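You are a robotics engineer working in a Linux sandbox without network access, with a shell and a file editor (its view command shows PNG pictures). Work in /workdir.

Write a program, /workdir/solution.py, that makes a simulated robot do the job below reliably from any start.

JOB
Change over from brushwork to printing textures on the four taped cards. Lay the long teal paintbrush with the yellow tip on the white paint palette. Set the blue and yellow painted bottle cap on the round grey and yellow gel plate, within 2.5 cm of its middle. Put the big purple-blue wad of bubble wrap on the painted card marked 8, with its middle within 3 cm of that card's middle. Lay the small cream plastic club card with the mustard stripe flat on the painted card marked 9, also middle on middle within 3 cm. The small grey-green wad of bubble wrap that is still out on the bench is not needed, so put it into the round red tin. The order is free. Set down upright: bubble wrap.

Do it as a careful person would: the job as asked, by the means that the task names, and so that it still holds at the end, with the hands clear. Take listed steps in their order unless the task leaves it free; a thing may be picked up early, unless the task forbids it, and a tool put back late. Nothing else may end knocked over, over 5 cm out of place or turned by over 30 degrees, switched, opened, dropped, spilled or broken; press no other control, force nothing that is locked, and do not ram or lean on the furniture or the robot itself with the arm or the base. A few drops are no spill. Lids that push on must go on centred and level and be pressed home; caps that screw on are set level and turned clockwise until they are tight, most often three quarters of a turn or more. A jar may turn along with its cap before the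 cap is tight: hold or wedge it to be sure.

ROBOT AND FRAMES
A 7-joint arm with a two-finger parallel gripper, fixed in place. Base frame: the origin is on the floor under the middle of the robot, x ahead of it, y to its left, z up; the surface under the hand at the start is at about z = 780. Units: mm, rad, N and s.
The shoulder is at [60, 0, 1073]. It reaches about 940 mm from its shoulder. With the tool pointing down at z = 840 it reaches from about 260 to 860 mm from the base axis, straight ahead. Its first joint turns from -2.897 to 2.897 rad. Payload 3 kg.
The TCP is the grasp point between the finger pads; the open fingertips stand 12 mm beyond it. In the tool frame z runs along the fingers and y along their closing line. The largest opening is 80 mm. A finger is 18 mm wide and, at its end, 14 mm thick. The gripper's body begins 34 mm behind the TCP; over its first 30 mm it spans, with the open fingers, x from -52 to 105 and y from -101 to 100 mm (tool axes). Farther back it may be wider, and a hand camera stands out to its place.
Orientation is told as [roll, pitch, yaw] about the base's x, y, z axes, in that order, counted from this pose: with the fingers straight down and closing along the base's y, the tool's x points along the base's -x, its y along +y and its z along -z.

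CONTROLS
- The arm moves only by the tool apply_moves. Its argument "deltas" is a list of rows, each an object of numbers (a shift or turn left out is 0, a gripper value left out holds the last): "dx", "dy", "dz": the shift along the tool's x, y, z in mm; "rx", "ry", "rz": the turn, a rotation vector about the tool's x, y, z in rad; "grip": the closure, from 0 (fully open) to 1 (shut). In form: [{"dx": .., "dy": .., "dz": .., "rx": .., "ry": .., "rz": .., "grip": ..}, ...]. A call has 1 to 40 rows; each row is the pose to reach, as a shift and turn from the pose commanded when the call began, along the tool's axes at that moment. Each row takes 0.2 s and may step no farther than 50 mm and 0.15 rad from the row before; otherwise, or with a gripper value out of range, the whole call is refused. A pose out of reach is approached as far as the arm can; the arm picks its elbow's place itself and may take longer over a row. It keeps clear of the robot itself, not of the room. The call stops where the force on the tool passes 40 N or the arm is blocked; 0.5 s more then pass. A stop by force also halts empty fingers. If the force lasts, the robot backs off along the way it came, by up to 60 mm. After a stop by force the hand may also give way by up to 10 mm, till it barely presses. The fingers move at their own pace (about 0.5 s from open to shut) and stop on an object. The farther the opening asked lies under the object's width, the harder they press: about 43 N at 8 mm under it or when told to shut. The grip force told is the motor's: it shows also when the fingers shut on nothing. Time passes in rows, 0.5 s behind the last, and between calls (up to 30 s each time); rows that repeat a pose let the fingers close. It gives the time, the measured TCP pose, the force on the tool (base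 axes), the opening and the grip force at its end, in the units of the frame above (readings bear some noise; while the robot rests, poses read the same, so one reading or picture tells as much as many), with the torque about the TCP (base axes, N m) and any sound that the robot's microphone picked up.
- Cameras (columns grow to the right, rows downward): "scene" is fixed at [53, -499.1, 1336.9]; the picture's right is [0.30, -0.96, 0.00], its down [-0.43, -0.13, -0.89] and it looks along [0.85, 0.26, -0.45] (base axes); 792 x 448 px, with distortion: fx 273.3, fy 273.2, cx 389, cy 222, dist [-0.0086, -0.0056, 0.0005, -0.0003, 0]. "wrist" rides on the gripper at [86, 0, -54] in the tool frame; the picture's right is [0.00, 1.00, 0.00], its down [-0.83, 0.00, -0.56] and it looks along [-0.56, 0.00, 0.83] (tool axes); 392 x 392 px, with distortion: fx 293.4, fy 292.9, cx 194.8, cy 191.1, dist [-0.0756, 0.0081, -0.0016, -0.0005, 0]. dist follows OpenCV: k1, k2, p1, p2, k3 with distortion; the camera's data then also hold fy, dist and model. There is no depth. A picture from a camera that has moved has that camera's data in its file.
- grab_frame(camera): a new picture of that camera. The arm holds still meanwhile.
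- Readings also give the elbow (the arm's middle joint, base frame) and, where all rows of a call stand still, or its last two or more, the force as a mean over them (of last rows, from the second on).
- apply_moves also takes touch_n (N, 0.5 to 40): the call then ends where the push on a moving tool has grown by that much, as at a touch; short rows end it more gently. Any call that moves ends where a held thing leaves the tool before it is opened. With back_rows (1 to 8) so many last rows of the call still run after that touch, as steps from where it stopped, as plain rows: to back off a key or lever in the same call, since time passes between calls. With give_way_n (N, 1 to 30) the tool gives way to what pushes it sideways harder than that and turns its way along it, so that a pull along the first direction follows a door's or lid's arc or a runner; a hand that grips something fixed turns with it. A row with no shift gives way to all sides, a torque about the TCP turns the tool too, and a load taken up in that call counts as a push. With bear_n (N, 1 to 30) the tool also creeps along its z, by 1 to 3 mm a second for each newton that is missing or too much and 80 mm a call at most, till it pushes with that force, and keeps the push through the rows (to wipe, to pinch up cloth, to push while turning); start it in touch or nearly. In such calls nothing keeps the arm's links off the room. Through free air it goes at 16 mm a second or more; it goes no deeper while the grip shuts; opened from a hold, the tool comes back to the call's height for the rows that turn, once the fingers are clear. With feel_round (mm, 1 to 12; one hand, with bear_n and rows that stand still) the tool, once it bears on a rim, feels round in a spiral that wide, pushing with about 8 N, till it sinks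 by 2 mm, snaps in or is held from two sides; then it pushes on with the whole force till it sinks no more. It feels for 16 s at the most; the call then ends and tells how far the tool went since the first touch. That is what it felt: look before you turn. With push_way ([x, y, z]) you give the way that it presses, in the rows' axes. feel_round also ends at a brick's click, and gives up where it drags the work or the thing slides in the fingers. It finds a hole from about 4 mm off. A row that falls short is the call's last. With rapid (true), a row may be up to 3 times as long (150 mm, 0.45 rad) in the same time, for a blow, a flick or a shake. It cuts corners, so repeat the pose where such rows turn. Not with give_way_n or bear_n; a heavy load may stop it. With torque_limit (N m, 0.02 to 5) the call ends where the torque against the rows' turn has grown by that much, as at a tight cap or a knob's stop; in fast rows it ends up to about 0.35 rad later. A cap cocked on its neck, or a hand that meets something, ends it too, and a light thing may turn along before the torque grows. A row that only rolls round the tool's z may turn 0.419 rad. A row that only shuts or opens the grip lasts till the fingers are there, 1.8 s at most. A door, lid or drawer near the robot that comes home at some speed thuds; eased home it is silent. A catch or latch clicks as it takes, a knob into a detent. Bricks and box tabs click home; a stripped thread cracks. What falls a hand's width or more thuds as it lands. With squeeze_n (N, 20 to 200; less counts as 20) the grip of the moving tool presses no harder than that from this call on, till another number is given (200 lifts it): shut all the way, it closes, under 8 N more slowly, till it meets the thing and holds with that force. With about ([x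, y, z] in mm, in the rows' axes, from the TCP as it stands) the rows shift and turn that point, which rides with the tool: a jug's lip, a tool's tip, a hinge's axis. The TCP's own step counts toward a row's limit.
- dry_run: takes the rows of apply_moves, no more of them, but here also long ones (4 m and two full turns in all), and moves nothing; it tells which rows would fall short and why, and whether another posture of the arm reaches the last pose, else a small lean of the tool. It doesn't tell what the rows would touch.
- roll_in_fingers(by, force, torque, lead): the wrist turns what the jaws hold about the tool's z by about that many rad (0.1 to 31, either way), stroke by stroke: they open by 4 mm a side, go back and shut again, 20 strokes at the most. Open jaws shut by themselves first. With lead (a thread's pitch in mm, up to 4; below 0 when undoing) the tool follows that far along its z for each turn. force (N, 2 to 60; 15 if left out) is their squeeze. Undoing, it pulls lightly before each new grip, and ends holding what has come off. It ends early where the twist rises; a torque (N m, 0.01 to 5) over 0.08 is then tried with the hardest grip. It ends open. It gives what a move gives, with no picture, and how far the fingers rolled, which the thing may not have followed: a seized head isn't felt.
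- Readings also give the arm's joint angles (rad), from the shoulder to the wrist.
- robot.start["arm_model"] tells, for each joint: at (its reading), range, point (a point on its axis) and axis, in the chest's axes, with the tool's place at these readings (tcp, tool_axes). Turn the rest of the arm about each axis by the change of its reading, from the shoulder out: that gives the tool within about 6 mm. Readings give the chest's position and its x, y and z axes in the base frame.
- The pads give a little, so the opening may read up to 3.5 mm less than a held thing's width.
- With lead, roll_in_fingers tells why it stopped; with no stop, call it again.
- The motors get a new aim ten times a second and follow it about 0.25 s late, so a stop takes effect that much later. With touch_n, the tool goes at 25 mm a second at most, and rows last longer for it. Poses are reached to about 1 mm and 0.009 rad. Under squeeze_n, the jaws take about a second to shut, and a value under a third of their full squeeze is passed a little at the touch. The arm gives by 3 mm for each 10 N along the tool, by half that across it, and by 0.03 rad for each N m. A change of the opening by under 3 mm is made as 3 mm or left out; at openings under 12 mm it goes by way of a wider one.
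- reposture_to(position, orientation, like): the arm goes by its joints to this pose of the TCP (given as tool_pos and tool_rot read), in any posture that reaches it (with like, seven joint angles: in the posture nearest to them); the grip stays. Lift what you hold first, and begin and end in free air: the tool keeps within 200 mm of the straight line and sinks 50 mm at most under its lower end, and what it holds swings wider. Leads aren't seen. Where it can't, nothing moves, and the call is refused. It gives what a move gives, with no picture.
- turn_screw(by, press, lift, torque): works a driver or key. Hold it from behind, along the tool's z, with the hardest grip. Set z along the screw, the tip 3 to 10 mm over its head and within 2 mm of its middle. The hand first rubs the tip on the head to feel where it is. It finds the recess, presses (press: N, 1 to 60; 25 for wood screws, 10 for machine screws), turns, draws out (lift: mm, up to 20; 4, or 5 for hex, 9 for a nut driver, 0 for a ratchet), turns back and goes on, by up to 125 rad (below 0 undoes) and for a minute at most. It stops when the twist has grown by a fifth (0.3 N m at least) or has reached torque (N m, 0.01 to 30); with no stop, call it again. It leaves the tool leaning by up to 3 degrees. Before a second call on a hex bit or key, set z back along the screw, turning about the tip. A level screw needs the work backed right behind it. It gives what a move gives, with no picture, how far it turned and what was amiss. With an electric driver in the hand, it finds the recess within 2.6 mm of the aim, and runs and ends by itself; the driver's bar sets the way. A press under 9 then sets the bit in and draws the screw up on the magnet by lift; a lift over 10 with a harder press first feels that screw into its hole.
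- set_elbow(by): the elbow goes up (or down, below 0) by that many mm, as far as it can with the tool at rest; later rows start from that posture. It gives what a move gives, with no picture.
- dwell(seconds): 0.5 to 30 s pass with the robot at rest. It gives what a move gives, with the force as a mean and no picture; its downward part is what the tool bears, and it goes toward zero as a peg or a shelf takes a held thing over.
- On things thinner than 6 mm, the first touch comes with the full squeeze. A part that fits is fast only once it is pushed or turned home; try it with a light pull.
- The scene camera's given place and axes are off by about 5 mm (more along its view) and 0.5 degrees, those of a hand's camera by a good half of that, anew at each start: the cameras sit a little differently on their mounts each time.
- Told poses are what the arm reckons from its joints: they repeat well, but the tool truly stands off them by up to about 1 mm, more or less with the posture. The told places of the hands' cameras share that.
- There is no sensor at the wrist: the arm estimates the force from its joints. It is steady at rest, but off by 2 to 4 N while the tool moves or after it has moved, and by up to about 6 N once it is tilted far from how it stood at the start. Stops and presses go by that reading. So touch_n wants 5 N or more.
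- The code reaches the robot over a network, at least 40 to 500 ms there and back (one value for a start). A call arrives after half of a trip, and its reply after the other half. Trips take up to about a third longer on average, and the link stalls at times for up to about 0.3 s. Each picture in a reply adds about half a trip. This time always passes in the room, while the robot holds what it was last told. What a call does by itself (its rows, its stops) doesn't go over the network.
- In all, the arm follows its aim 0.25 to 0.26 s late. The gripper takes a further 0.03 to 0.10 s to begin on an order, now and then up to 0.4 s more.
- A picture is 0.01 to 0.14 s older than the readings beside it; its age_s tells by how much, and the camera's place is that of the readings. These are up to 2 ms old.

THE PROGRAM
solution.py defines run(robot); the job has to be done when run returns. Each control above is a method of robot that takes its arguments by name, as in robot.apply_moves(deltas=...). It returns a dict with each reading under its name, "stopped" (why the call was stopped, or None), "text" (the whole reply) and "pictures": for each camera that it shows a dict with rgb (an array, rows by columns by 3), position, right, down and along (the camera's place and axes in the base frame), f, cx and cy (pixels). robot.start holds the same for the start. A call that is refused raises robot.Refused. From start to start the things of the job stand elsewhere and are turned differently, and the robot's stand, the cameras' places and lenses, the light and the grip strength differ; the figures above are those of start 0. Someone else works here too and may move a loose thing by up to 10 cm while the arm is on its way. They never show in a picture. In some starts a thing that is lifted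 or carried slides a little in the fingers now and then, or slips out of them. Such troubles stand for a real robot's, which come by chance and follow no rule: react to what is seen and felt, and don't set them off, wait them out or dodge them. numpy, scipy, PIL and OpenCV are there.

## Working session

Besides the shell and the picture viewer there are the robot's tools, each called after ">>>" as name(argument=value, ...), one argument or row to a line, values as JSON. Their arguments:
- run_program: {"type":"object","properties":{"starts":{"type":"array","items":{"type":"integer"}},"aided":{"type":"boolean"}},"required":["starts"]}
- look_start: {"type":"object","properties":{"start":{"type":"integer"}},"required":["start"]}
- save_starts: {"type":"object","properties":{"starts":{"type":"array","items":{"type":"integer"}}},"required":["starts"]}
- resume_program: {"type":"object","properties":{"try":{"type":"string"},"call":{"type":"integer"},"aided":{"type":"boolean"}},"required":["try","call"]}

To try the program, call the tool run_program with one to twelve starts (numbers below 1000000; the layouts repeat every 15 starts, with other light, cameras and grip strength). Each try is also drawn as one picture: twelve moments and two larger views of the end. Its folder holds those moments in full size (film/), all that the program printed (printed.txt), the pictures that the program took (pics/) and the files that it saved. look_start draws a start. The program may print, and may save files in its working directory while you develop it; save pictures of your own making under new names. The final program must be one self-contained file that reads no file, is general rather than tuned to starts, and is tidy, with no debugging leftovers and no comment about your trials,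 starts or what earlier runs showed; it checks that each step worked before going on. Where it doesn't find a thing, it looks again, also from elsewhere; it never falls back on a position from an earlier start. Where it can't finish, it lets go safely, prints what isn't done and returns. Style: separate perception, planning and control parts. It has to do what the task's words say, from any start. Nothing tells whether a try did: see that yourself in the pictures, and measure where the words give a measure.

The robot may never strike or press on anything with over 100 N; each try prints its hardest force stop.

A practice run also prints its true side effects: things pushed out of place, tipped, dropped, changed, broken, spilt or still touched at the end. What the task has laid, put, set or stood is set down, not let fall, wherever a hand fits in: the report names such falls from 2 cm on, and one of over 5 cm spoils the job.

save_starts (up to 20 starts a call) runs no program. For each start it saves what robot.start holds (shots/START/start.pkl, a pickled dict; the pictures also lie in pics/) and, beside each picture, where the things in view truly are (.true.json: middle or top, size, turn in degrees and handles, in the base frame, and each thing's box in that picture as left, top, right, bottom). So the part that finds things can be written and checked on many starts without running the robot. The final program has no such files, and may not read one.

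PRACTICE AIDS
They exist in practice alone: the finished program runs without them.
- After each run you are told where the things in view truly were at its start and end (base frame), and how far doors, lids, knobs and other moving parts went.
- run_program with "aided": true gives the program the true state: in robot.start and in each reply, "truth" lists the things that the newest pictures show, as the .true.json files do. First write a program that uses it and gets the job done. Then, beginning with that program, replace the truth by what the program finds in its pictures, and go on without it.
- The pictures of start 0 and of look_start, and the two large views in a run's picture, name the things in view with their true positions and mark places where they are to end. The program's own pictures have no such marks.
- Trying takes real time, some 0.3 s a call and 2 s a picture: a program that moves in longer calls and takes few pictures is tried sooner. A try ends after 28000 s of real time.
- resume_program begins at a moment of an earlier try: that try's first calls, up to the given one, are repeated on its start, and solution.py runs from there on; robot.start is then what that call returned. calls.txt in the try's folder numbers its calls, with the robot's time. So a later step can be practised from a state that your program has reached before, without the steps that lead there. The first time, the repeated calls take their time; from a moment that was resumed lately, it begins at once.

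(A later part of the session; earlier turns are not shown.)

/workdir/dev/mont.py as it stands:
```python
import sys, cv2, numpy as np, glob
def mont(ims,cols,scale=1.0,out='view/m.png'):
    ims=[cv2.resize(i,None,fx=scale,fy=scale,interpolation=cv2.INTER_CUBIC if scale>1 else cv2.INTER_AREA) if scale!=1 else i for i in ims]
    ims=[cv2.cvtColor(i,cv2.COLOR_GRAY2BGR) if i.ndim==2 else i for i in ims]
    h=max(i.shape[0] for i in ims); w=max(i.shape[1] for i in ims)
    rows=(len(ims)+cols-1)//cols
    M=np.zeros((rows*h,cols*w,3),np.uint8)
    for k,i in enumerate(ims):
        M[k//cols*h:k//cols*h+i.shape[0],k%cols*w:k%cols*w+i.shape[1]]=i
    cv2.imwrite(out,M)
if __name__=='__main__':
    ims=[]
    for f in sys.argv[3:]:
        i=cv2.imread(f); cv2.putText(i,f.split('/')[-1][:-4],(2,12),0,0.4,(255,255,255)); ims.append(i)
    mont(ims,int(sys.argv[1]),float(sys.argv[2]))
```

```bash
cd /workdir; cat src/a_head.py src/b_views.py src/c_find.py
```

```text
"""Changes the bench over from brushwork to printing textures.

Parts: geometry, perception, planning, control, and the job that ties them together.
Lengths are in mm, angles in rad and places in the robot's base frame.
"""
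import itertools
from dataclasses import dataclass

import cv2
import numpy as np
from scipy import ndimage, optimize
from scipy.spatial.transform import Rotation

# ======================================================================== geometry

UP = np.array([0.0, 0.0, 1.0])
TOOL_DOWN = np.diag([-1.0, 1.0, -1.0])
CAMERA_PLACE = np.array([86.0, 0.0, -54.0])
CAMERA_AXES = np.array([[0.0, -0.827, -0.562], [1.0, 0.0, 0.0], [0.0, -0.562, 0.827]])
CAMERA_TILT = np.arcsin(0.562)
WIDE_OPEN = 80.0
FINGERTIP = 12.0
FINGER_THICKNESS = 14.0
ROUGH_LEVEL = 780.0


class Trouble(Exception):
    """A step did not go as it should."""


def unit(vectors):
    return vectors / np.linalg.norm(vectors, axis=-1, keepdims=True)


def wrapped(angle):
    return (angle + np.pi) % (2 * np.pi) - np.pi


def level_way(heading):
    return np.array([np.cos(heading), np.sin(heading), 0.0])


def apart(first, second):
    """The distance between two places as seen from above."""
    return np.linalg.norm(np.asarray(first)[..., :2] - np.asarray(second)[..., :2], axis=-1)


def hand_turn(yaw, pitch=0.0, roll=0.0):
    return Rotation.from_euler("xyz", [roll, pitch, yaw]).as_matrix() @ TOOL_DOWN


@dataclass(frozen=True)
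class Pose:
    """The place of the TCP and the tool's axes (as columns)."""
    place: np.ndarray
    turn: np.ndarray

    def shifted(self, shift):
        return Pose(self.place + shift, self.turn)

    def at_height(self, z):
        return self.shifted((z - self.place[2]) * UP)


class Grid:
    """A level raster over the bench: rows run along the base's x, columns along its y."""

    def __init__(self, low, high, step):
        self.low, self.step = np.array(low[:2], float), step
        self.shape = tuple(int(n) + 1 for n in np.round((np.array(high[:2]) - self.low) / step))

    @classmethod
    def around(cls, middle, reach, step):
        return cls(np.array(middle[:2]) - reach, np.array(middle[:2]) + reach, step)

    def places(self):
        return self.place(np.moveaxis(np.indices(self.shape), 0, -1))

    def points(self, z):
        return np.dstack([self.places(), np.broadcast_to(z, self.shape)])

    def place(self, cell):
        return self.low + self.step * np.asarray(cell, float)

    def cell(self, place):
        return (np.asarray(place)[..., :2] - self.low) / self.step


@dataclass(frozen=True)
class Kind:
    """A kind of thing, with its size."""
    name: str
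    length: float
    width: float
    height: float
    is_round: bool = False


BRUSH = Kind("paintbrush", 200, 8, 8)
CAP = Kind("bottle cap", 31, 31, 9, True)
BIG_WAD = Kind("purple-blue wad", 70, 70, 86, True)
SMALL_WAD = Kind("grey-green wad", 40, 40, 74, True)
CLUB_CARD = Kind("club card", 86, 54, 1)
PALETTE = Kind("palette", 144, 114, 12)
GEL_PLATE = Kind("gel plate", 76, 76, 5, True)
TIN = Kind("red tin", 141, 141, 78, True)
CARD_8 = Kind("card marked 8", 120, 72, 0)
CARD_9 = Kind("card marked 9", 120, 72, 0)


@dataclass(frozen=True)
class Thing:
    """A thing as it was seen: the middle of its foot and the heading of its length."""
    kind: Kind
    foot: np.ndarray
    heading: float = 0.0

    @property
    def top(self):
        return self.foot + self.kind.height * UP

    def beyond(self, places):
        """How far places lie outside the thing's outline; negative inside."""
        offset = np.asarray(places)[..., :2] - self.foot[:2]
        if self.kind.is_round:
            return np.linalg.norm(offset, axis=-1) - self.kind.width / 2
        along, across = level_way(self.heading)[:2], level_way(self.heading + np.pi / 2)[:2]
        return np.maximum(np.abs(offset @ along) - self.kind.length / 2,
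                          np.abs(offset @ across) - self.kind.width / 2)


# ======================================================================== perception: pictures


class View:
    """One picture of the hand camera, with the camera's place."""

    def __init__(self, picture, opening):
        self.rgb = np.asarray(picture["rgb"], np.float32)
        self.told_place = np.array(picture["position"], float)
        axes = np.column_stack([picture["right"], picture["down"], picture["along"]])
        self.told_axes = Rotation.from_matrix(axes).as_matrix()
        self.matrix = np.array([[picture["f"], 0, picture["cx"]],
                                [0, picture.get("fy", picture["f"]), picture["cy"]], [0, 0, 1]])
        self.lens = np.array(picture.get("dist", np.zeros(5)), float)
        self.place, self.axes = self.told_place, self.told_axes
        self.clear = self.without_fingers(opening)

    def correct(self, mount):
        """Applies the mount's error: a shift and a turn in the camera's own axes."""
        self.place = self.told_place + self.told_axes @ mount[:3]
        self.axes = self.told_axes @ Rotation.from_rotvec(mount[3:]).as_matrix()
        return self

    def without_fingers(self, opening):
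        """The mask of the pixels that the fingers leave clear."""
        clear = np.ones(self.rgb.shape[:2], np.uint8)
        for side in (-1, 1):
            corners = np.array([[x, side * (opening / 2 + y), z] for x in (-14, 14)
                                for y, z in ((-3, 15), (18, 15), (-3, -34), (34, -34))])
            pixels = self.pixels((corners - CAMERA_PLACE) @ CAMERA_AXES)
            cv2.fillConvexPoly(clear, cv2.convexHull(pixels.astype(np.int32)), 0)
        return clear

    def pixels(self, local):
        depth = np.maximum(local[..., 2], 1.0)
        x, y = np.clip(local[..., 0] / depth, -1.5, 1.5), np.clip(local[..., 1] / depth, -1.5, 1.5)
        k1, k2, p1, p2, k3 = self.lens
        r2 = x * x + y * y
        gain = 1 + r2 * (k1 + r2 * (k2 + r2 * k3))
        bent = np.stack([x * gain + 2 * p1 * x * y + p2 * (r2 + 2 * x * x),
                         y * gain + 2 * p2 * x * y + p1 * (r2 + 2 * y * y)], -1)
        return bent * self.matrix.diagonal()[:2] + self.matrix[:2, 2]

    def project(self, points):
        return self.pixels((points - self.place) @ self.axes)

    def local_rays(self, pixels):
        flat = cv2.undistortPoints(np.asarray(pixels, float).reshape(-1, 1, 2), self.matrix, self.lens)[:, 0]
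        return unit(np.column_stack([flat, np.ones(len(flat))]))

    def sample(self, points, image):
        """A map made from the picture at a raster of points, and which of them are seen."""
        pixels = self.project(points).astype(np.float32)
        values = cv2.remap(image, pixels, None, cv2.INTER_LINEAR, borderMode=cv2.BORDER_REPLICATE)
        return values, cv2.remap(self.clear, pixels, None, cv2.INTER_NEAREST) > 0

    def shows(self, points, border):
        """Which points lie clear of the fingers and by a border inside the picture."""
        inner = cv2.erode(self.clear, np.ones((2 * border + 1,) * 2, np.uint8), borderValue=0)
        return ndimage.map_coordinates(inner, self.project(points).T[::-1], order=0) > 0

    def from_level(self, z):
        """The homography from the level z to the undistorted picture."""
        return self.matrix @ self.axes.T @ np.column_stack([[1, 0, 0], [0, 1, 0], z * UP - self.place])


def matched_rays(views):
    """Features seen in two pictures: the pictures' numbers and the rays in their cameras' axes."""
    sift, matcher = cv2.SIFT_create(900, contrastThreshold=0.015, enable_precise_upscale=True), cv2.BFMatcher()
    found = []
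    for view in views:
        grey = cv2.cvtColor(view.rgb.astype(np.uint8), cv2.COLOR_RGB2GRAY)
        spots, looks = sift.detectAndCompute(grey, view.clear)
        found.append((view.local_rays([spot.pt for spot in spots]), looks) if len(spots) > 1 else None)
    matches = []
    for i, j in itertools.combinations(range(len(views)), 2):
        if found[i] and found[j] and 50 < np.linalg.norm(views[i].place - views[j].place) < 400:
            for best, second in matcher.knnMatch(found[i][1], found[j][1], k=2):
                if best.distance < 0.7 * second.distance:
                    matches.append([i, j, *found[i][0][best.queryIdx], *found[j][0][best.trainIdx]])
    matches = np.array(matches).reshape(-1, 8)
    return matches[:, 0].astype(int), matches[:, 1].astype(int), matches[:, 2:5], matches[:, 5:]


def calibrate(views):
    """The error of the hand camera's mount, and the bench's level, from overlapping pictures."""
    first, second, rays_1, rays_2 = matched_rays(views)

    def meet(mount):
        places = np.array([view.correct(mount).place for view in views])
        axes = np.array([view.axes for view in views])
        a, b = np.einsum("nij,nj->ni", axes[first], rays_1), np.einsum("nij,nj->ni", axes[second], rays_2)
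        base, normal = places[second] - places[first], np.cross(a, b)
        size = np.linalg.norm(normal, axis=1) + 1e-6
        depth = np.sum(np.cross(base, b) * normal, 1) / size ** 2
        return np.sum(base * normal, 1) / size, places[first, 2] + a[:, 2] * depth

    def misfit(mount):
        return np.concatenate([meet(mount)[0][good], mount / [3, 3, 3, 0.006, 0.006, 0.006]])

    mount = np.zeros(6)
    for limit in (12.0, 2.0):
        gaps, heights = meet(mount)
        good = (np.abs(gaps) < limit) & (np.abs(heights - ROUGH_LEVEL - 50) < 100)
        if good.sum() < 30:
            raise Trouble("the pictures have too little in common")
        mount = optimize.least_squares(misfit, mount, loss="soft_l1", f_scale=0.5,
                                       x_scale=[1, 1, 1, 0.003, 0.003, 0.003]).x
    heights = meet(mount)[1][good]
    near = np.abs(heights[:, None] - heights) < 2
    return mount, float(np.median(heights[near[near.sum(1).argmax()]]))


def fine_detail(view):
    """The undistorted picture's fine detail, with the mask of clear pixels as a fourth channel."""
    image = np.log(cv2.GaussianBlur(view.rgb, (0, 0), 0.8) + 12)
    detail = image - cv2.GaussianBlur(image, (0, 0), 4)
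    return cv2.undistort(np.dstack([detail, view.clear.astype(np.float32)]), view.matrix, view.lens)


def raised_points(views, level):
    """Points on the raised things in the first view, by sweeping a level plane through all views."""
    def overlap(a, b):
        return cv2.GaussianBlur(np.einsum("ijk,ijk->ij", a[..., :3], b[..., :3]), (0, 0), 2.2)

    main, details = views[0], [fine_detail(view) for view in views]
    grain = 0.015 ** 2
    own = overlap(details[0], details[0]) + grain
    heights = np.concatenate([-np.geomspace(800, 12, 22), np.arange(-4, 60, 4), np.arange(60, 200, 3)])
    scores = []
    for z in level + heights:
        likeness = []
        for view, detail in zip(views[1:], details[1:]):
            warp = view.from_level(z) @ np.linalg.inv(main.from_level(z))
            moved = cv2.warpPerspective(detail, warp, own.shape[::-1], flags=cv2.INTER_LINEAR | cv2.WARP_INVERSE_MAP)
            likeness.append((moved[..., 3] > 0.99) * overlap(details[0], moved)
                            / np.sqrt(own * (overlap(moved, moved) + grain)))
        scores.append((np.sum(likeness, 0) - np.min(likeness, 0)) / (len(likeness) - 1))
    scores = np.array(scores)
    found, best = heights[scores.argmax(0)], scores.max(0)
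    rival = np.where(np.abs(heights[:, None, None] - found) > 20, scores, -1).max(0)
    sure = (best > 0.6) & (best > rival + 0.1) & (details[0][..., 3] > 0.99)
    found = cv2.filterSpeckles(np.where(sure, found, -999).astype(np.int16), -999, 40, 6)[0]
    rows, columns = np.nonzero(found >= 12)
    rays = np.column_stack([columns, rows, np.ones(len(rows))]) @ np.linalg.inv(main.matrix).T @ main.axes.T
    return main.place + rays * ((level + found[rows, columns] - main.place[2]) / rays[:, 2])[:, None]


# ======================================================================== perception: things


class Look:
    """Pictures of one part of the bench."""

    def __init__(self, views, level):
        self.views, self.level = views, level


def find(kind, look, middle, reach):
    return None
```

```bash
cd /workdir; cat src/d_plan.py src/e_arm.py
```

```text
# ======================================================================== planning

STRETCHED_ELBOW = 0.5
LOWEST_TRAVEL, HIGHEST_TRAVEL = 170.0, 250.0
HAND_BOXES = (((-19, 19), (-101, 101), (-55, -34)), ((-28, 28), (-102, 102), (-112, -55)),
              ((-52, -28), (-18, 18), (-85, -44)), ((72, 113), (-16, 16), (-85, -45)),
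              ((25, 75), (-8, 8), (-100, -68)), ((0, 70), (-70, 0), (-140, -104)),
              ((-45, 45), (-45, 45), (-200, -104)))
ALL_ROUND = np.radians(np.arange(0, 360, 10))


class Kinematics:
    """Forward and inverse kinematics from the arm model that the robot reports."""

    def __init__(self, start):
        model = start["arm_model"]
        chest, axes = np.array(start["chest position"]), np.array(start["chest axes"]).T
        self.zero = np.array(model["at"])
        self.low, self.high = np.array(model["range"]).T
        self.points = chest + np.array(model["point"]) @ axes.T
        self.axes = unit(np.array(model["axis"]) @ axes.T)
        self.tcp = chest + axes @ np.array(model["tcp"])
        self.tool = Rotation.from_matrix(axes @ np.array(model["tool_axes"]).T).as_matrix()
        self.shoulder = self.points[1]

    def forward(self, joints):
        """Tool places and turns, and the joints' points and axes, for rows of joint angles."""
        turn = np.tile(np.eye(3), (len(joints), 1, 1))
        shift = np.zeros((len(joints), 3))
        points, axes = [], []
        for point, axis, angle in zip(self.points, self.axes, (joints - self.zero).T):
            points.append(turn @ point + shift)
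            axes.append(turn @ axis)
            turn = turn @ Rotation.from_rotvec(np.outer(angle, axis)).as_matrix()
            shift = points[-1] - turn @ point
        return turn @ self.tcp + shift, turn @ self.tool, np.stack(points, 1), np.stack(axes, 1)

    def natural(self, places, turns):
        """Elbow-up postures that face the given poses."""
        bearing = np.arctan2(places[:, 1] - self.shoulder[1], places[:, 0] - self.shoulder[0])
        roll = bearing - np.arctan2(-turns[:, 0, 1], turns[:, 1, 1])
        middle = (self.low[6] + self.high[6]) / 2
        joints = np.tile([0.0, 0.3, 0.0, 2.0, 0.0, 1.0, 0.0], (len(places), 1))
        joints[:, 0], joints[:, 6] = bearing, middle + wrapped(roll - middle)
        return joints

    def inverse(self, places, turns, seeds=None):
        """Joint angles for many poses, and the room (rad) they leave; the room is -1 out of reach."""
        joints = self.natural(places, turns) if seeds is None else seeds.copy()
        for step in range(60):
            at, facing, points, axes = self.forward(joints)
            twist = Rotation.from_matrix(turns @ facing.transpose(0, 2, 1)).as_rotvec()
            error = np.hstack([(places - at) / 400, twist])
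            jacobian = np.concatenate([np.cross(axes, at[:, None] - points) / 400, axes], 2)
            solver = jacobian @ np.linalg.inv(jacobian.transpose(0, 2, 1) @ jacobian + 2e-4 * np.eye(6))
            wish = (np.maximum(self.low + 0.35 - joints, 0) - np.maximum(joints - self.high + 0.35, 0))
            wish[:, 2] -= 0.15 * joints[:, 2]
            wish *= 0.5 * (step < 45)
            error_left = error - np.einsum("nji,nj->ni", jacobian, wish)
            change = wish + np.einsum("nji,ni->nj", solver, error_left)
            change *= np.minimum(1, 0.3 / (np.abs(change).max(1, keepdims=True) + 1e-9))
            joints = np.clip(joints + change, self.low, self.high)
            joints[:, 3] = np.maximum(joints[:, 3], STRETCHED_ELBOW)
        room = np.minimum(joints - self.low, self.high - joints).min(1)
        room = np.minimum(room, joints[:, 3] - STRETCHED_ELBOW)
        return joints, np.where(np.abs(error).max(1) < 0.002, room, -1.0)

    def postures(self, poses, seeds=None):
        return self.inverse(np.array([pose.place for pose in poses]), np.array([pose.turn for pose in poses]), seeds)


def overhead(kinematics, pose, level):
    """The pose and posture over a pose from which the arm can travel, as high as it reaches well."""
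    poses = [pose.at_height(max(pose.place[2], level + z)) for z in np.linspace(HIGHEST_TRAVEL, LOWEST_TRAVEL, 5)]
    postures, room = kinematics.postures(poses)
    choice = np.minimum(room, 0.2).argmax()
    return poses[choice], postures[choice]


def viewpoint(kinematics, joints, target, distance, slant=0.0, yaws=ALL_ROUND):
    """A pose in easy reach from which the hand camera looks at the target, leaning by about slant."""
    options = list(itertools.product(yaws, np.radians(np.arange(0, 50, 8))))
    turns = [hand_turn(yaw, CAMERA_TILT - lean) for yaw, lean in options]
    poses = [Pose(target - turn @ (distance * CAMERA_AXES[:, 2] + CAMERA_PLACE), turn) for turn in turns]
    postures, room = kinematics.postures(poses)
    cost = (np.abs(np.array(options)[:, 1] - slant) + 0.06 * np.abs(postures - joints).max(1)
            + 3 * np.maximum(0.35 - room, 0))
    return poses[cost.argmin()]


def box_points(boxes, spacing):
    """Points on the faces of boxes."""
    points = []
    for box in boxes:
        ticks = [np.linspace(low, high, int((high - low) / spacing) + 2) for low, high in box]
        lattice = np.array(list(itertools.product(*ticks)))
        points.append(lattice[(np.isclose(lattice[..., None], box)).any((1, 2))])
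    return np.vstack(points)


def finger_points(opening):
    inner = opening / 2
    one = box_points((((-9, 9), (inner, inner + FINGER_THICKNESS), (-6, FINGERTIP)),
                      ((-10, 10), (inner, inner + 26), (-34, -6))), 6)
    return np.vstack([one, one * [1, -1, 1]])


class Surroundings:
    """The distance to what stands on the bench near a place."""

    def __init__(self, grid, level, points, things):
        self.grid, self.level = grid, level
        tops = np.full(grid.shape, level)
        cells = np.round(grid.cell(points)).astype(int)
        inside = ((cells >= 0) & (cells < grid.shape)).all(1)
        np.maximum.at(tops, tuple(cells[inside].T), points[inside, 2])
        for thing in things:
            beyond = thing.beyond(grid.places())
            covered = np.abs(beyond + 2) < 3 if thing.kind is TIN else beyond < 1
            tops[covered] = np.maximum(tops[covered], thing.top[2])
        solid = level + grid.step * np.arange(80) < tops[..., None]
        solid[0, 0, 0] = True
        self.gaps = (ndimage.distance_transform_edt(~solid) - ndimage.distance_transform_edt(solid)) * grid.step

    def gap(self, points):
        cells = np.concatenate([self.grid.cell(points), (points[..., 2:] - self.level) / self.grid.step], -1)
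        return ndimage.map_coordinates(self.gaps, np.moveaxis(cells, -1, 0), order=1, mode="nearest")


@dataclass
class Option:
    """One way to take or to put a thing. Two options go together when they have the same hold."""
    poses: list
    hold: float
    cost: float = 0.0
    safety: float = 0.0

    @property
    def merit(self):
        return self.safety - self.cost


def feasible(options, kinematics, surroundings, opening):
    """The options that can be done, with their safety: 1 with ample room for hand, fingers and joints."""
    places = np.array([[pose.place for pose in option.poses] for option in options])
    turns = np.array([[pose.turn for pose in option.poses] for option in options])

    def spread(points):
        return np.einsum("nkij,pj->nkpi", turns, points) + places[:, :, None]

    body = spread(box_points(HAND_BOXES, 14))
    margins = [(surroundings.gap(body).min((1, 2)) - 3) / 22,
               (body[..., 2].min((1, 2)) - surroundings.level - 1) / 3,
               (surroundings.gap(spread(finger_points(opening))).min((1, 2)) + 3) / 15]
    safety = np.minimum(np.min(margins, 0), 1)
    above = places[:, -1] * [1, 1, 0] + (surroundings.level + LOWEST_TRAVEL) * UP
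    for place, turn in ((places[:, 0], turns[:, 0]), (above, turns[:, -1])):
        hopeful = safety > 0
        if hopeful.any():
            room = kinematics.inverse(place[hopeful], turn[hopeful])[1]
            safety[hopeful] = np.minimum(safety[hopeful], np.where(room > 0.04, 0.4 + 2.5 * room, 0))
    for option, value in zip(options, safety):
        option.safety = value
    return [option for option in options if option.safety > 0]


def best(options, hold):
    fitting = [option for option in options if option.hold == hold]
    if not fitting:
        raise Trouble("there is no room for the hand")
    return max(fitting, key=lambda option: option.merit)


def best_pair(takes, puts):
    """The take and the put with one hold of which the worse is best."""
    holds = {option.hold for option in takes} & {option.hold for option in puts}
    if not holds:
        raise Trouble("there is no room for the hand")
    pairs = [(best(takes, hold), best(puts, hold)) for hold in sorted(holds)]
    return max(pairs, key=lambda pair: 3 * min(pair[0].merit, pair[1].merit) + pair[0].merit + pair[1].merit)


def fingertips_on(place, turn):
    """The pose over a place in which the lowest corner of the fingertips is level with it."""
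    return Pose(place + (9 * abs(turn[2, 0]) - FINGERTIP * turn[2, 2]) * UP, turn)


def spots_around(middle, radii):
    """The middle and rings of places round it, each with its distance from the middle."""
    rings = [(middle + radius * level_way(heading), radius) for radius in radii for heading in ALL_ROUND[::4]]
    return [(middle, 0)] + rings


def leaning_hand(edge, outward, lean, side, opening, depth):
    """The hand leans outward, and a card's edge lies on its lower pad, depth up from the tip."""
    along = -outward * np.sin(lean) - UP * np.cos(lean)
    lower = outward * np.cos(lean) - UP * np.sin(lean)
    turn = np.column_stack([np.cross(side * lower, along), side * lower, along])
    return Pose(edge + (depth - FINGERTIP) * along - opening / 2 * lower, turn)


def pitches(low, high):
    return np.radians(np.arange(low, high + 1, 8))


def pinches(place, yaws, tilts, cost=0.0):
    """Options with the fingertips just over the surface at a place."""
    return [Option([fingertips_on(place + 2 * UP, hand_turn(yaw, pitch))], pitch, cost + 0.3 * abs(pitch))
            for yaw, pitch in itertools.product(yaws, tilts)]


def clasps(place, tilts, cost=0.0):
    """Options with the TCP at a place."""
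    return [Option([Pose(place, hand_turn(yaw, pitch))], pitch, cost + 0.5 * abs(pitch))
            for yaw, pitch in itertools.product(ALL_ROUND, tilts)]


WEDGE_LEAN = np.radians(28)
WEDGE_OPENING = 22.5
WEDGE_DEPTH = 10.0
CARD_DEPTH = 16.0
SLIDE_OPENING = 24.0


def wedge_poses(card, outward, side):
    """The way to take a card by its faces: beside its end, round its end, and up about its far end."""
    length = card.kind.length
    far_end = card.foot - length / 2 * outward
    wedged = leaning_hand(far_end + length * outward, outward, WEDGE_LEAN, side, WEDGE_OPENING, WEDGE_DEPTH)
    poses = [wedged.shifted(8 * outward), wedged]
    for rise in (3, 12, 22, 32, 42, 52, 61):
        inward = max(length - np.sqrt(length ** 2 - (rise + 16) ** 2) - 9, -1.0)
        poses.append(wedged.shifted(rise * UP - inward * outward))
    return poses


def laying_poses(middle, outward, side, depth=CARD_DEPTH):
    """The way to lay a card: far end down, near end lowered on the lower pad, and out from under it."""
    length = CLUB_CARD.length
    far_end = middle - (length / 2 - 9) * outward

    def stage(slope, lean, opening, depth):
        edge = far_end + length * (outward * np.cos(np.radians(slope)) + UP * np.sin(np.radians(slope)))
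        return leaning_hand(edge, outward, np.radians(lean), side, opening, depth)

    poses = [stage(50, 40, 0, depth)]
    poses += [stage(slope, np.interp(slope, [13, 42], [30, 40]), SLIDE_OPENING, np.interp(slope, [13, 42], [10, depth]))
              for slope in (42, 34, 26, 19, 13)]
    return poses + [poses[-1].shifted(20 * outward)]


# ======================================================================== control


class Dropped(Trouble):
    """The held thing has left the fingers."""


class Refusal(Trouble):
    """The robot would not make a move."""


class Arm:
    """Moves the robot and keeps its newest readings."""

    def __init__(self, robot):
        self.robot, self.readings = robot, robot.start
        self.kinematics = Kinematics(robot.start)
        self.level = ROUGH_LEVEL
        self.loaded = False

    @property
    def pose(self):
        return Pose(np.array(self.readings["tool_pos"], float), hand_turn(*self.readings["tool_rot"][::-1]))

    @property
    def joints(self):
        return np.array(self.readings["joint angles"], float)

    @property
    def opening(self):
        return self.readings["width"]

    @property
    def grip_force(self):
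        return self.readings["finger_force"]

    def call(self, control, **arguments):
        """Runs a control and tells whether it ended at a touch; other stops are troubles."""
        try:
            self.readings = control(**arguments)
        except self.robot.Refused as refusal:
            raise Refusal(f"a move was refused: {refusal}") from None
        stop = self.readings["stopped"] or ""
        if "left the tool" in stop:
            if self.loaded:
                self.loaded = False
                raise Dropped("it slipped out of the fingers")
        elif stop and "as much as was asked" not in stop:
            raise Trouble(f"the arm was stopped: {stop}")
        return "as much as was asked" in stop

    def row(self, pose):
        now = self.pose
        shift = now.turn.T @ (pose.place - now.place)
        twist = Rotation.from_matrix(now.turn.T @ pose.turn).as_rotvec()
        return dict(zip(("dx", "dy", "dz", "rx", "ry", "rz"), map(float, (*shift, *twist))))

    def follow(self, *poses, step=40.0, **options):
        """Goes through the poses in straight steps, and tells whether a touch ended the way."""
        way, last = [], self.pose
        for pose in poses:
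            shift, twist = pose.place - last.place, Rotation.from_matrix(last.turn.T @ pose.turn).as_rotvec()
            count = int(max(np.linalg.norm(shift) / step, np.linalg.norm(twist) / 0.13)) + 1
            way += [Pose(last.place + part * shift, last.turn @ Rotation.from_rotvec(part * twist).as_matrix())
                    for part in np.arange(1, count + 1) / count]
            last = pose
        return any(self.call(self.robot.apply_moves, deltas=[self.row(pose) for pose in way[first:first + 40]],
                             **options) for first in range(0, len(way), 40))

    def shift(self, shift, **options):
        return self.follow(self.pose.shifted(shift), **options)

    def feel_down(self, pose, beyond, force=6.0):
        """Goes straight down to the pose and up to beyond past it; tells how far over it a touch came."""
        touched = (self.follow(pose.shifted(8 * UP), step=5, touch_n=force + 2)
                   or self.follow(pose.shifted(-beyond * UP), step=1.2, touch_n=force))
        return self.pose.place[2] - pose.place[2] if touched else None

    def open_to(self, opening, **options):
        closure = float(np.clip(1 - opening / WIDE_OPEN, 0, 1))
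        self.call(self.robot.apply_moves, deltas=[{"grip": closure}] * 2, **options)

    def shut(self, force):
        self.open_to(0.0, squeeze_n=force)

    def let_go(self, opening):
        self.loaded = False
        self.open_to(opening)

    def rise(self):
        above = overhead(self.kinematics, self.pose, self.level)[0]
        if above.place[2] > self.pose.place[2] + 5:
            self.follow(above, step=25 if self.loaded else 45)

    def swing(self, pose, posture):
        """Goes by the joints to a pose in free air, in two halves if the robot finds no direct way."""
        try:
            self.reposture(pose, posture)
        except Refusal:
            halfway = (self.joints + posture) / 2
            places, turns = self.kinematics.forward(halfway[None])[:2]
            self.reposture(*overhead(self.kinematics, Pose(places[0], turns[0]), self.level))
            self.reposture(pose, posture)

    def reposture(self, pose, posture):
        angles = Rotation.from_matrix(pose.turn @ TOOL_DOWN).as_euler("xyz")
        self.call(self.robot.reposture_to, position=pose.place.tolist(), orientation=angles.tolist(),
                  like=posture.tolist())

    def travel(self, pose):
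        """Goes up, over everything on the bench and straight down to the pose."""
        above, posture = overhead(self.kinematics, pose, self.level)
        self.rise()
        self.swing(above, posture)
        if above.place[2] > pose.place[2]:
            self.follow(pose, step=25 if self.loaded else 40)

    def picture(self):
        return View(self.robot.grab_frame(camera="wrist")["pictures"]["wrist"], self.opening)
```

```bash
cd /workdir; cat src/f_job.py
```

```text
# ======================================================================== the job

SURVEY_SPOTS = ((330, -220), (330, 40), (330, 300), (330, 550), (545, 480), (545, 250), (545, 20), (545, -210),
                (760, -130), (760, 110), (760, 350))
LOOK_DISTANCE = 400.0
HOVER = 85.0


class Scout:
    """Takes the hand camera where it is needed, and keeps what it has found."""

    def __init__(self, arm):
        self.arm, self.mount, self.level = arm, np.zeros(6), ROUGH_LEVEL
        self.things, self.points = {}, np.zeros((0, 3))

    def view(self):
        return self.arm.picture().correct(self.mount)

    def aim(self, spot, slant=0.0, yaws=ALL_ROUND):
        target = np.array([spot[0], spot[1], self.level])
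        self.arm.travel(viewpoint(self.arm.kinematics, self.arm.joints, target, LOOK_DISTANCE, slant, yaws))

    def survey(self, kinds):
        """Looks over the whole bench, calibrates the camera and notes where the things are."""
        views = []
        for spot, slant in [(spot, 0.0) for spot in SURVEY_SPOTS] + [((740, 250), 0.6), ((740, 0), 0.6)]:
            self.aim(spot, slant)
            views.append(self.view())
        self.mount, self.level = calibrate(views)
        self.arm.level = self.level
        look = Look(views, self.level)
        for kind in kinds:
            self.note(kind, find(kind, look, (550, 180), 520))

    def note(self, kind, thing):
        self.things.pop(kind, None)
        if thing:
            self.things[kind] = thing
        return thing

    def scan(self, spot):
        """A picture from over the spot, and four from round that place."""
        self.aim(spot)
        middle, views = self.arm.pose, [self.view()]
        for heading in np.radians([45, 135, 225, 315]):
            self.arm.follow(middle.shifted(52 * level_way(heading)))
            views.append(self.view())
        return Look(views, self.level)

    def locate(self, kind):
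        """Finds a thing from close by, and gives it with the pictures of its surroundings."""
        for attempt in range(4):
            if kind not in self.things:
                self.survey([kind])
            if kind in self.things:
                spot = self.things[kind].foot
                look = self.scan(spot)
                thing = self.note(kind, find(kind, look, spot, 170))
                if thing and apart(thing.foot, spot) < 45:
                    return thing, look
        raise Trouble(f"the {kind.name} was not found")

    def confirm(self, thing):
        """The thing as a new picture shows it, if it still stands where it stood."""
        fresh = find(thing.kind, Look([self.view()], self.level), thing.foot, 60)
        if fresh is None or apart(fresh.foot, thing.foot) > 8:
            raise Trouble(f"the {thing.kind.name} has been moved")
        return fresh

    def forget(self, thing):
        """Clears the obstacle points of a thing that is not in the way."""
        on_it = (thing.beyond(self.points) < 12) & (self.points[:, 2] < thing.top[2] + 14)
        self.points = self.points[~on_it]

    def surroundings(self, thing, look, ignored):
        """What stands round a thing, from the pictures and from what is known."""
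        kept = ~look.views[0].shows(self.points, 45) & (self.points[:, 2] > self.level + 30)
        self.points = np.vstack([self.points[kept], raised_points(look.views, self.level)])
        for kind in self.things.keys() - {TIN}:
            self.forget(self.things[kind])
        known = [other for other in self.things.values() if other.kind not in ignored]
        return Surroundings(Grid.around(thing.foot, 240, 3.0), self.level, self.points, known)


class Task:
    """Moves one thing to its goal."""
    kind = goal = None
    opening = release = WIDE_OPEN
    tolerance = 0.0

    def __init__(self, arm, scout):
        self.arm, self.scout = arm, scout

    def is_done(self, thing, goal):
        return apart(thing.foot, goal.foot) < self.tolerance

    def plan_puts(self):
        goal, look = self.scout.locate(self.goal)
        ignored = [self.kind] if self.goal is TIN else [self.kind, self.goal]
        surroundings = self.scout.surroundings(goal, look, ignored)
        return goal, feasible(self.puts(goal, surroundings), self.arm.kinematics, surroundings, self.release)

    def attempt(self):
        goal, puts = self.plan_puts()
        thing, look = self.scout.locate(self.kind)
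        surroundings = self.scout.surroundings(thing, look, [self.kind])
        take, put = best_pair(feasible(self.takes(thing, look), self.arm.kinematics, surroundings, self.opening), puts)
        try:
            self.fetch(thing, take)
            self.deliver(goal, put)
        except Dropped:
            self.scout.note(self.kind, Thing(self.kind, self.arm.pose.at_height(self.scout.level).place))
            raise
        finally:
            self.clear_hand(take)
        if self.kind in (BIG_WAD, SMALL_WAD):
            for yaw in (-0.7, 0.7):
                self.scout.aim(goal.foot, 0.6, np.arctan2(goal.foot[1], goal.foot[0]) + np.array([yaw, yaw + np.pi]))
                find(self.kind, Look([self.scout.view()], self.scout.level), goal.foot, 100)
        if not self.is_done(self.scout.locate(self.kind)[0], goal):
            raise Trouble("it does not lie as it should")

    def fetch(self, thing, take):
        self.arm.open_to(self.opening)
        self.arm.travel(take.poses[0].shifted(HOVER * UP))
        shift = (self.scout.confirm(thing).foot - thing.foot) * [1, 1, 0]
        self.take([pose.shifted(shift) for pose in take.poses])

    def deliver(self, goal, put, tries=3):
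        try:
            self.arm.travel(put.poses[0].shifted(HOVER * UP))
            self.scout.confirm(goal)
            self.put(put.poses)
            self.scout.note(self.kind, Thing(self.kind, goal.top))
        except Trouble:
            if not self.arm.loaded or tries == 1:
                raise
            goal, puts = self.plan_puts()
            self.deliver(goal, best(puts, put.hold), tries - 1)

    def clear_hand(self, take):
        """Sets down what is still held where it was taken, and lifts the open hand away."""
        if self.arm.loaded:
            self.arm.travel(take.poses[0].shifted(HOVER * UP))
            self.arm.feel_down(take.poses[0], 3)
        self.arm.let_go(max(self.arm.opening, self.release))
        self.arm.rise()

    def lift(self):
        self.arm.loaded = True
        self.arm.shift(60 * UP, step=12)

    def leave(self):
        self.arm.let_go(self.release)
        self.arm.shift(70 * UP, step=14)


class PinchTask(Task):
    """A low, rigid thing is taken with the fingertips just over the surface."""

    def take(self, poses):
        touch = self.arm.feel_down(poses[0], 8)
        if touch is None or touch > 2.5:
            raise Trouble("the fingers did not come down beside it")
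        self.arm.shift(2 * UP)
        self.arm.shut(25)
        if abs(self.arm.opening - self.kind.width + 1.5) > 3.5:
            raise Trouble("the fingers did not close on it")
        self.lift()

    def put(self, poses):
        if self.arm.feel_down(poses[0], 8) is None:
            raise Trouble("nothing bears it")
        self.arm.shift(0.8 * UP)
        self.leave()


class BrushTask(PinchTask):
    kind, goal, opening, release, tolerance = BRUSH, PALETTE, 32.0, 17.0, 35.0

    def takes(self, brush, look):
        return pinches(brush.foot, brush.heading + np.array([0, np.pi]), pitches(-16, 16))

    def puts(self, palette, surroundings):
        return [option for askew in (0, 0.2, -0.2) for option in
                pinches(palette.top, palette.heading + askew + np.array([0, np.pi]), pitches(-16, 16), abs(askew))]


class CapTask(PinchTask):
    kind, goal, opening, release, tolerance = CAP, GEL_PLATE, 45.0, 41.0, 21.0

    def takes(self, cap, look):
        return pinches(cap.foot, ALL_ROUND, pitches(-24, 32))

    def puts(self, plate, surroundings):
        return [option for spot, off in spots_around(plate.top, [11])
                for option in pinches(spot, ALL_ROUND, pitches(-24, 32), off / 50)]


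class WadTask(Task):
    """A soft wad is clasped near its top, gently, so that it stays upright."""
    grip_height = 59.0

    def takes(self, wad, look):
        return clasps(wad.foot + self.grip_height * UP, pitches(-24, 24))

    def take(self, poses):
        if self.arm.follow(poses[0], step=5, touch_n=6):
            raise Trouble("the fingers came down on it")
        for opening in np.arange(self.kind.width - 8, 4, -4):
            self.arm.open_to(opening)
            if self.arm.grip_force > 7:
                return self.lift()
        raise Trouble("the fingers did not close on it")

    def put(self, poses):
        self.arm.feel_down(poses[0], 1.5, force=5)
        self.leave()


class BigWadTask(WadTask):
    kind, goal, tolerance = BIG_WAD, CARD_8, 24.0

    def puts(self, card, surroundings):
        return [option for spot, off in spots_around(card.top, [10])
                for option in clasps(spot + self.grip_height * UP, pitches(-16, 16), off / 40)]


class SmallWadTask(WadTask):
    kind, goal, opening, release, tolerance = SMALL_WAD, TIN, 64.0, 46.0, 60.0

    def puts(self, tin, surroundings):
        options = []
        for spot, off in spots_around(tin.foot + 4 * UP, [14, 28]):
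            crowding = max(0.0, 34 - surroundings.gap(spot + np.outer([50, 65], UP)).min()) / 12
            options += clasps(spot + self.grip_height * UP, pitches(-24, 24), crowding)
        return options


class CardTask(Task):
    """The club card is taken by its faces, with a leaning hand, and let down on the lower pad."""
    kind, goal, opening, release, tolerance = CLUB_CARD, CARD_9, WEDGE_OPENING, SLIDE_OPENING, 24.0

    def takes(self, card, look):
        self.scout.aim(card.foot, np.radians(48), card.heading + np.radians([-90, 90]))
        find(CLUB_CARD, Look([self.scout.view()], self.scout.level), card.foot, 1)
        return [Option(wedge_poses(card, level_way(card.heading + turn), side), side)
                for turn in (0, np.pi) for side in (1, -1)]

    def puts(self, card, surroundings):
        return [Option(laying_poses(card.top, level_way(card.heading + turn), side), side, 0.6 * abs(np.sin(turn)))
                for turn in ALL_ROUND for side in (1, -1)]

    def take(self, poses):
        arm = self.arm
        touch = arm.feel_down(poses[0], 5, force=5)
        if touch is None or abs(touch) > 4:
            raise Trouble("the lower finger did not come down on the bench")
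        poses = [pose.shifted((touch + 0.3) * UP) for pose in poses]
        arm.follow(poses[1], step=2)
        arm.shut(20)
        arm.follow(*poses[2:], step=4)
        arm.shift(-3 * UP)
        arm.open_to(12)
        arm.shift(10 * arm.pose.turn[:, 2], step=3)
        arm.shut(20)
        self.lift()

    def put(self, poses):
        arm = self.arm
        touch = arm.feel_down(poses[0], 10, force=5)
        if touch is None:
            raise Trouble("the card did not meet the bench")
        arm.shift(0.5 * UP)
        arm.let_go(self.release)
        arm.follow(*poses[1:], step=4)
        arm.shift(60 * UP, step=15)


def run(robot):
    arm = Arm(robot)
    scout = Scout(arm)
    tasks = [task(arm, scout) for task in (SmallWadTask, BrushTask, BigWadTask, CapTask, CardTask)]
    scout.survey([kind for task in tasks for kind in (task.kind, task.goal)])
    for task in tasks:
        for attempt in range(3):
            try:
                task.attempt()
                break
            except Trouble as trouble:
                print(f"{task.kind.name}: {trouble}")
```

```bash
cd /workdir; cat dev/aid.py dev/off.py dev/sum.sh
```

```text
# ---------------- dev harness (not part of the final program)
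import pickle, time, traceback
NAMES={BRUSH:'round paintbrush',CAP:'large painted bottle cap',BIG_WAD:'blue bubble wrap wad',SMALL_WAD:'green bubble wrap wad',CLUB_CARD:'plastic club card',PALETTE:'paint palette',GEL_PLATE:'round gel plate',TIN:'red scrap tin',CARD_8:'number 8 card',CARD_9:'number 9 card'}
TRUTH={}; SHOTS=[]; LOOKS=[]; _log=None
def log(*x):
    global _log
    if _log is None: _log=open('log.txt','w')
    _log.write(' '.join(str(v) for v in x)+'\n'); _log.flush()
def tr(n):
    t=TRUTH.get(n,{}); return f"{n.split()[0]}{t.get('centre')} y{t.get('yaw')} t{t.get('tilt')}"
def true_thing(kind,T=None):
    t=(T or TRUTH).get(NAMES[kind])
    if not t: return None
    c=np.array(t.get('centre',t.get('top')),float)
    if t.get('foot_top_z'): c[2]=t['foot_top_z'][0]+(2 if kind is BRUSH else 0)
    return Thing(kind,c,np.radians(t['yaw']+(90 if kind is PALETTE else 0)))
class Proxy:
    def __init__(s,robot):
        s.r=robot; s.start=robot.start; s.Refused=robot.Refused; s.n=0; s.last=robot.start
        for t in robot.start.get('truth',[]) or []: TRUTH[t['name']]=t
    def __getattr__(s,name):
        f=getattr(s.r,name)
        def g(**k):
            s.n+=1
            o=f(**k)
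            for t in o.get('truth',[]) or []:
                old=TRUTH.get(t['name']); TRUTH[t['name']]=t
                if old and old.get('centre') and (np.abs(np.array(old['centre'])-t['centre']).max()>1.5 or abs((old.get('tilt') or 0)-(t.get('tilt') or 0))>2): log('      *',tr(t['name']),'was',old['centre'])
            if name=='grab_frame':
                SHOTS.append(dict(pic=o['pictures'][k['camera']],w=s.last['width'],truth=dict(TRUTH),p=s.last['tool_pos'],rot=s.last['tool_rot'],call=s.n))
            else:
                s.last=o
                if o['tool_pos'][2]<1000 or o['stopped']: log(s.n,name[:5],o['tool_pos'],np.round(o['tool_rot'],2),'F',o['wrist_force'],'w',o['width'],o['finger_force'],{a:b for a,b in k.items() if a.endswith('_n')} or '',(o['stopped'] or '')[:60],[l for l in o['text'].split('\n') if 'sound' in l.lower() or 'heard' in l.lower()] or '')
            return o
        return g
_picture=Arm.picture
def picture(self):
    v=_picture(self); v.index=len(SHOTS)-1; return v
Arm.picture=picture
_find=find
def find(kind,look,middle,reach,*a,**k):
    truth=true_thing(kind)
    if STUB:
        thing=truth if truth and apart(truth.foot,np.array(middle))<reach*1.2 else None
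    else: thing=_find(kind,look,middle,reach,*a,**k)
    LOOKS.append(dict(kind=kind.name,views=[v.index for v in look.views],middle=np.array(middle),reach=reach))
    log('  find',kind.name,len(look.views),thing and (thing.foot.round(1),round(np.degrees(thing.heading),1)),'' if STUB or not truth else f'true {truth.foot} {np.degrees(truth.heading):.0f}')
    return thing
_calibrate=calibrate
def calibrate(views):
    r=_calibrate(views); log('calibrate',r[0].round(4),r[1]); return r
_best_pair=best_pair
def best_pair(takes,puts):
    log('  options',len(takes),len(puts)); r=_best_pair(takes,puts)
    for o in r: log('  plan',o.poses[0].place.round(),np.degrees(Rotation.from_matrix(o.poses[0].turn@TOOL_DOWN).as_euler('xyz')).round(),'safety %.2f cost %.2f'%(o.safety,o.cost))
    return r
_follow=Arm.follow
def follow(self,*a,**k):
    r=_follow(self,*a,**k)
    if WATCH and self.pose.place[2]<WATCH and (CARDING or self.loaded): self.picture()
    return r
Arm.follow=follow
CARDING=False
_attempt=Task.attempt
def attempt(self,*a,**k):
    global CARDING
    CARDING=self.kind is CLUB_CARD
    log('==',self.kind.name,'cpu %.0f'%time.process_time()); return _attempt(self,*a,**k)
Task.attempt=attempt
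_print=print
def print(*x): log('!!',*x); _print(*x)
_run=run
def run(robot):
    try: _run(Proxy(robot))
    except Exception: print(traceback.format_exc()[-900:])
    finally: pickle.dump(dict(shots=SHOTS,looks=LOOKS),open('rec.pkl','wb')); log('end cpu %.0f'%time.process_time())
import sys,pickle,time,glob,re,os
sys.path.insert(0,'/workdir/dev'); os.chdir('/workdir')
exec(''.join(open(f).read() for f in sorted(glob.glob('src/[a-f]_*.py'))))
from mont import mont
NAMES={BRUSH:'round paintbrush',CAP:'large painted bottle cap',BIG_WAD:'blue bubble wrap wad',SMALL_WAD:'green bubble wrap wad',CLUB_CARD:'plastic club card',PALETTE:'paint palette',GEL_PLATE:'round gel plate',TIN:'red scrap tin',CARD_8:'number 8 card',CARD_9:'number 9 card'}
KINDS={k.name:k for k in NAMES}
np.set_printoptions(suppress=True,precision=2,linewidth=170)
def true_thing(kind,T):
    t=T.get(NAMES[kind])
    if not t: return None
    c=np.array(t.get('centre',t.get('top')),float)
    if t.get('foot_top_z'): c[2]=t['foot_top_z'][0]+(2 if kind is BRUSH else 0)
    return Thing(kind,c,np.radians(t['yaw']+(90 if kind is PALETTE else 0)))
class Rec:
    def __init__(s,d):
        s.dir=d; r=pickle.load(open(d+'/rec.pkl','rb')); s.shots=r['shots']; s.looks=r['looks']; s.start=int(d.split('start')[-1]); s._v={}
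        s.mount=np.zeros(6); c=d+'/cal.pkl'
        if os.path.exists(c): s.mount,s.level=pickle.load(open(c,'rb'))
        else: s.mount,s.level=calibrate(s.views(s.looks[0]['views'])); pickle.dump((s.mount,s.level),open(c,'wb'))
        s.kin=Kinematics(pickle.load(open(f'shots/{s.start%15}/start.pkl','rb')))
    def views(s,ids): return [View(s.shots[i]['pic'],s.shots[i]['w']).correct(s.mount) for i in ids]
    def truth(s,L): return s.shots[L['views'][-1]]['truth']
    def of(s,kind,n=None): return [L for L in s.looks if L['kind']==kind.name and (n is None or len(L['views'])==n)]
def bgr(a): return np.clip(a,0,255).astype(np.uint8)[...,::-1].copy()
def up(a): return a[::-1,::-1].copy()
def heat(a,lo,hi): return cv2.applyColorMap(np.clip((a-lo)/(hi-lo)*255,0,255).astype(np.uint8),cv2.COLORMAP_TURBO)
#!/bin/bash
# short summary of run logs
for d in "$@"; do echo "#### $d"; grep -E "plan|!!|end|left the|force on the tool passed|blocked" $d/log.txt | grep -v "w [0-9.]* [0-9.]*  *stopped in row 2: the held" | cut -c1-150; done
```

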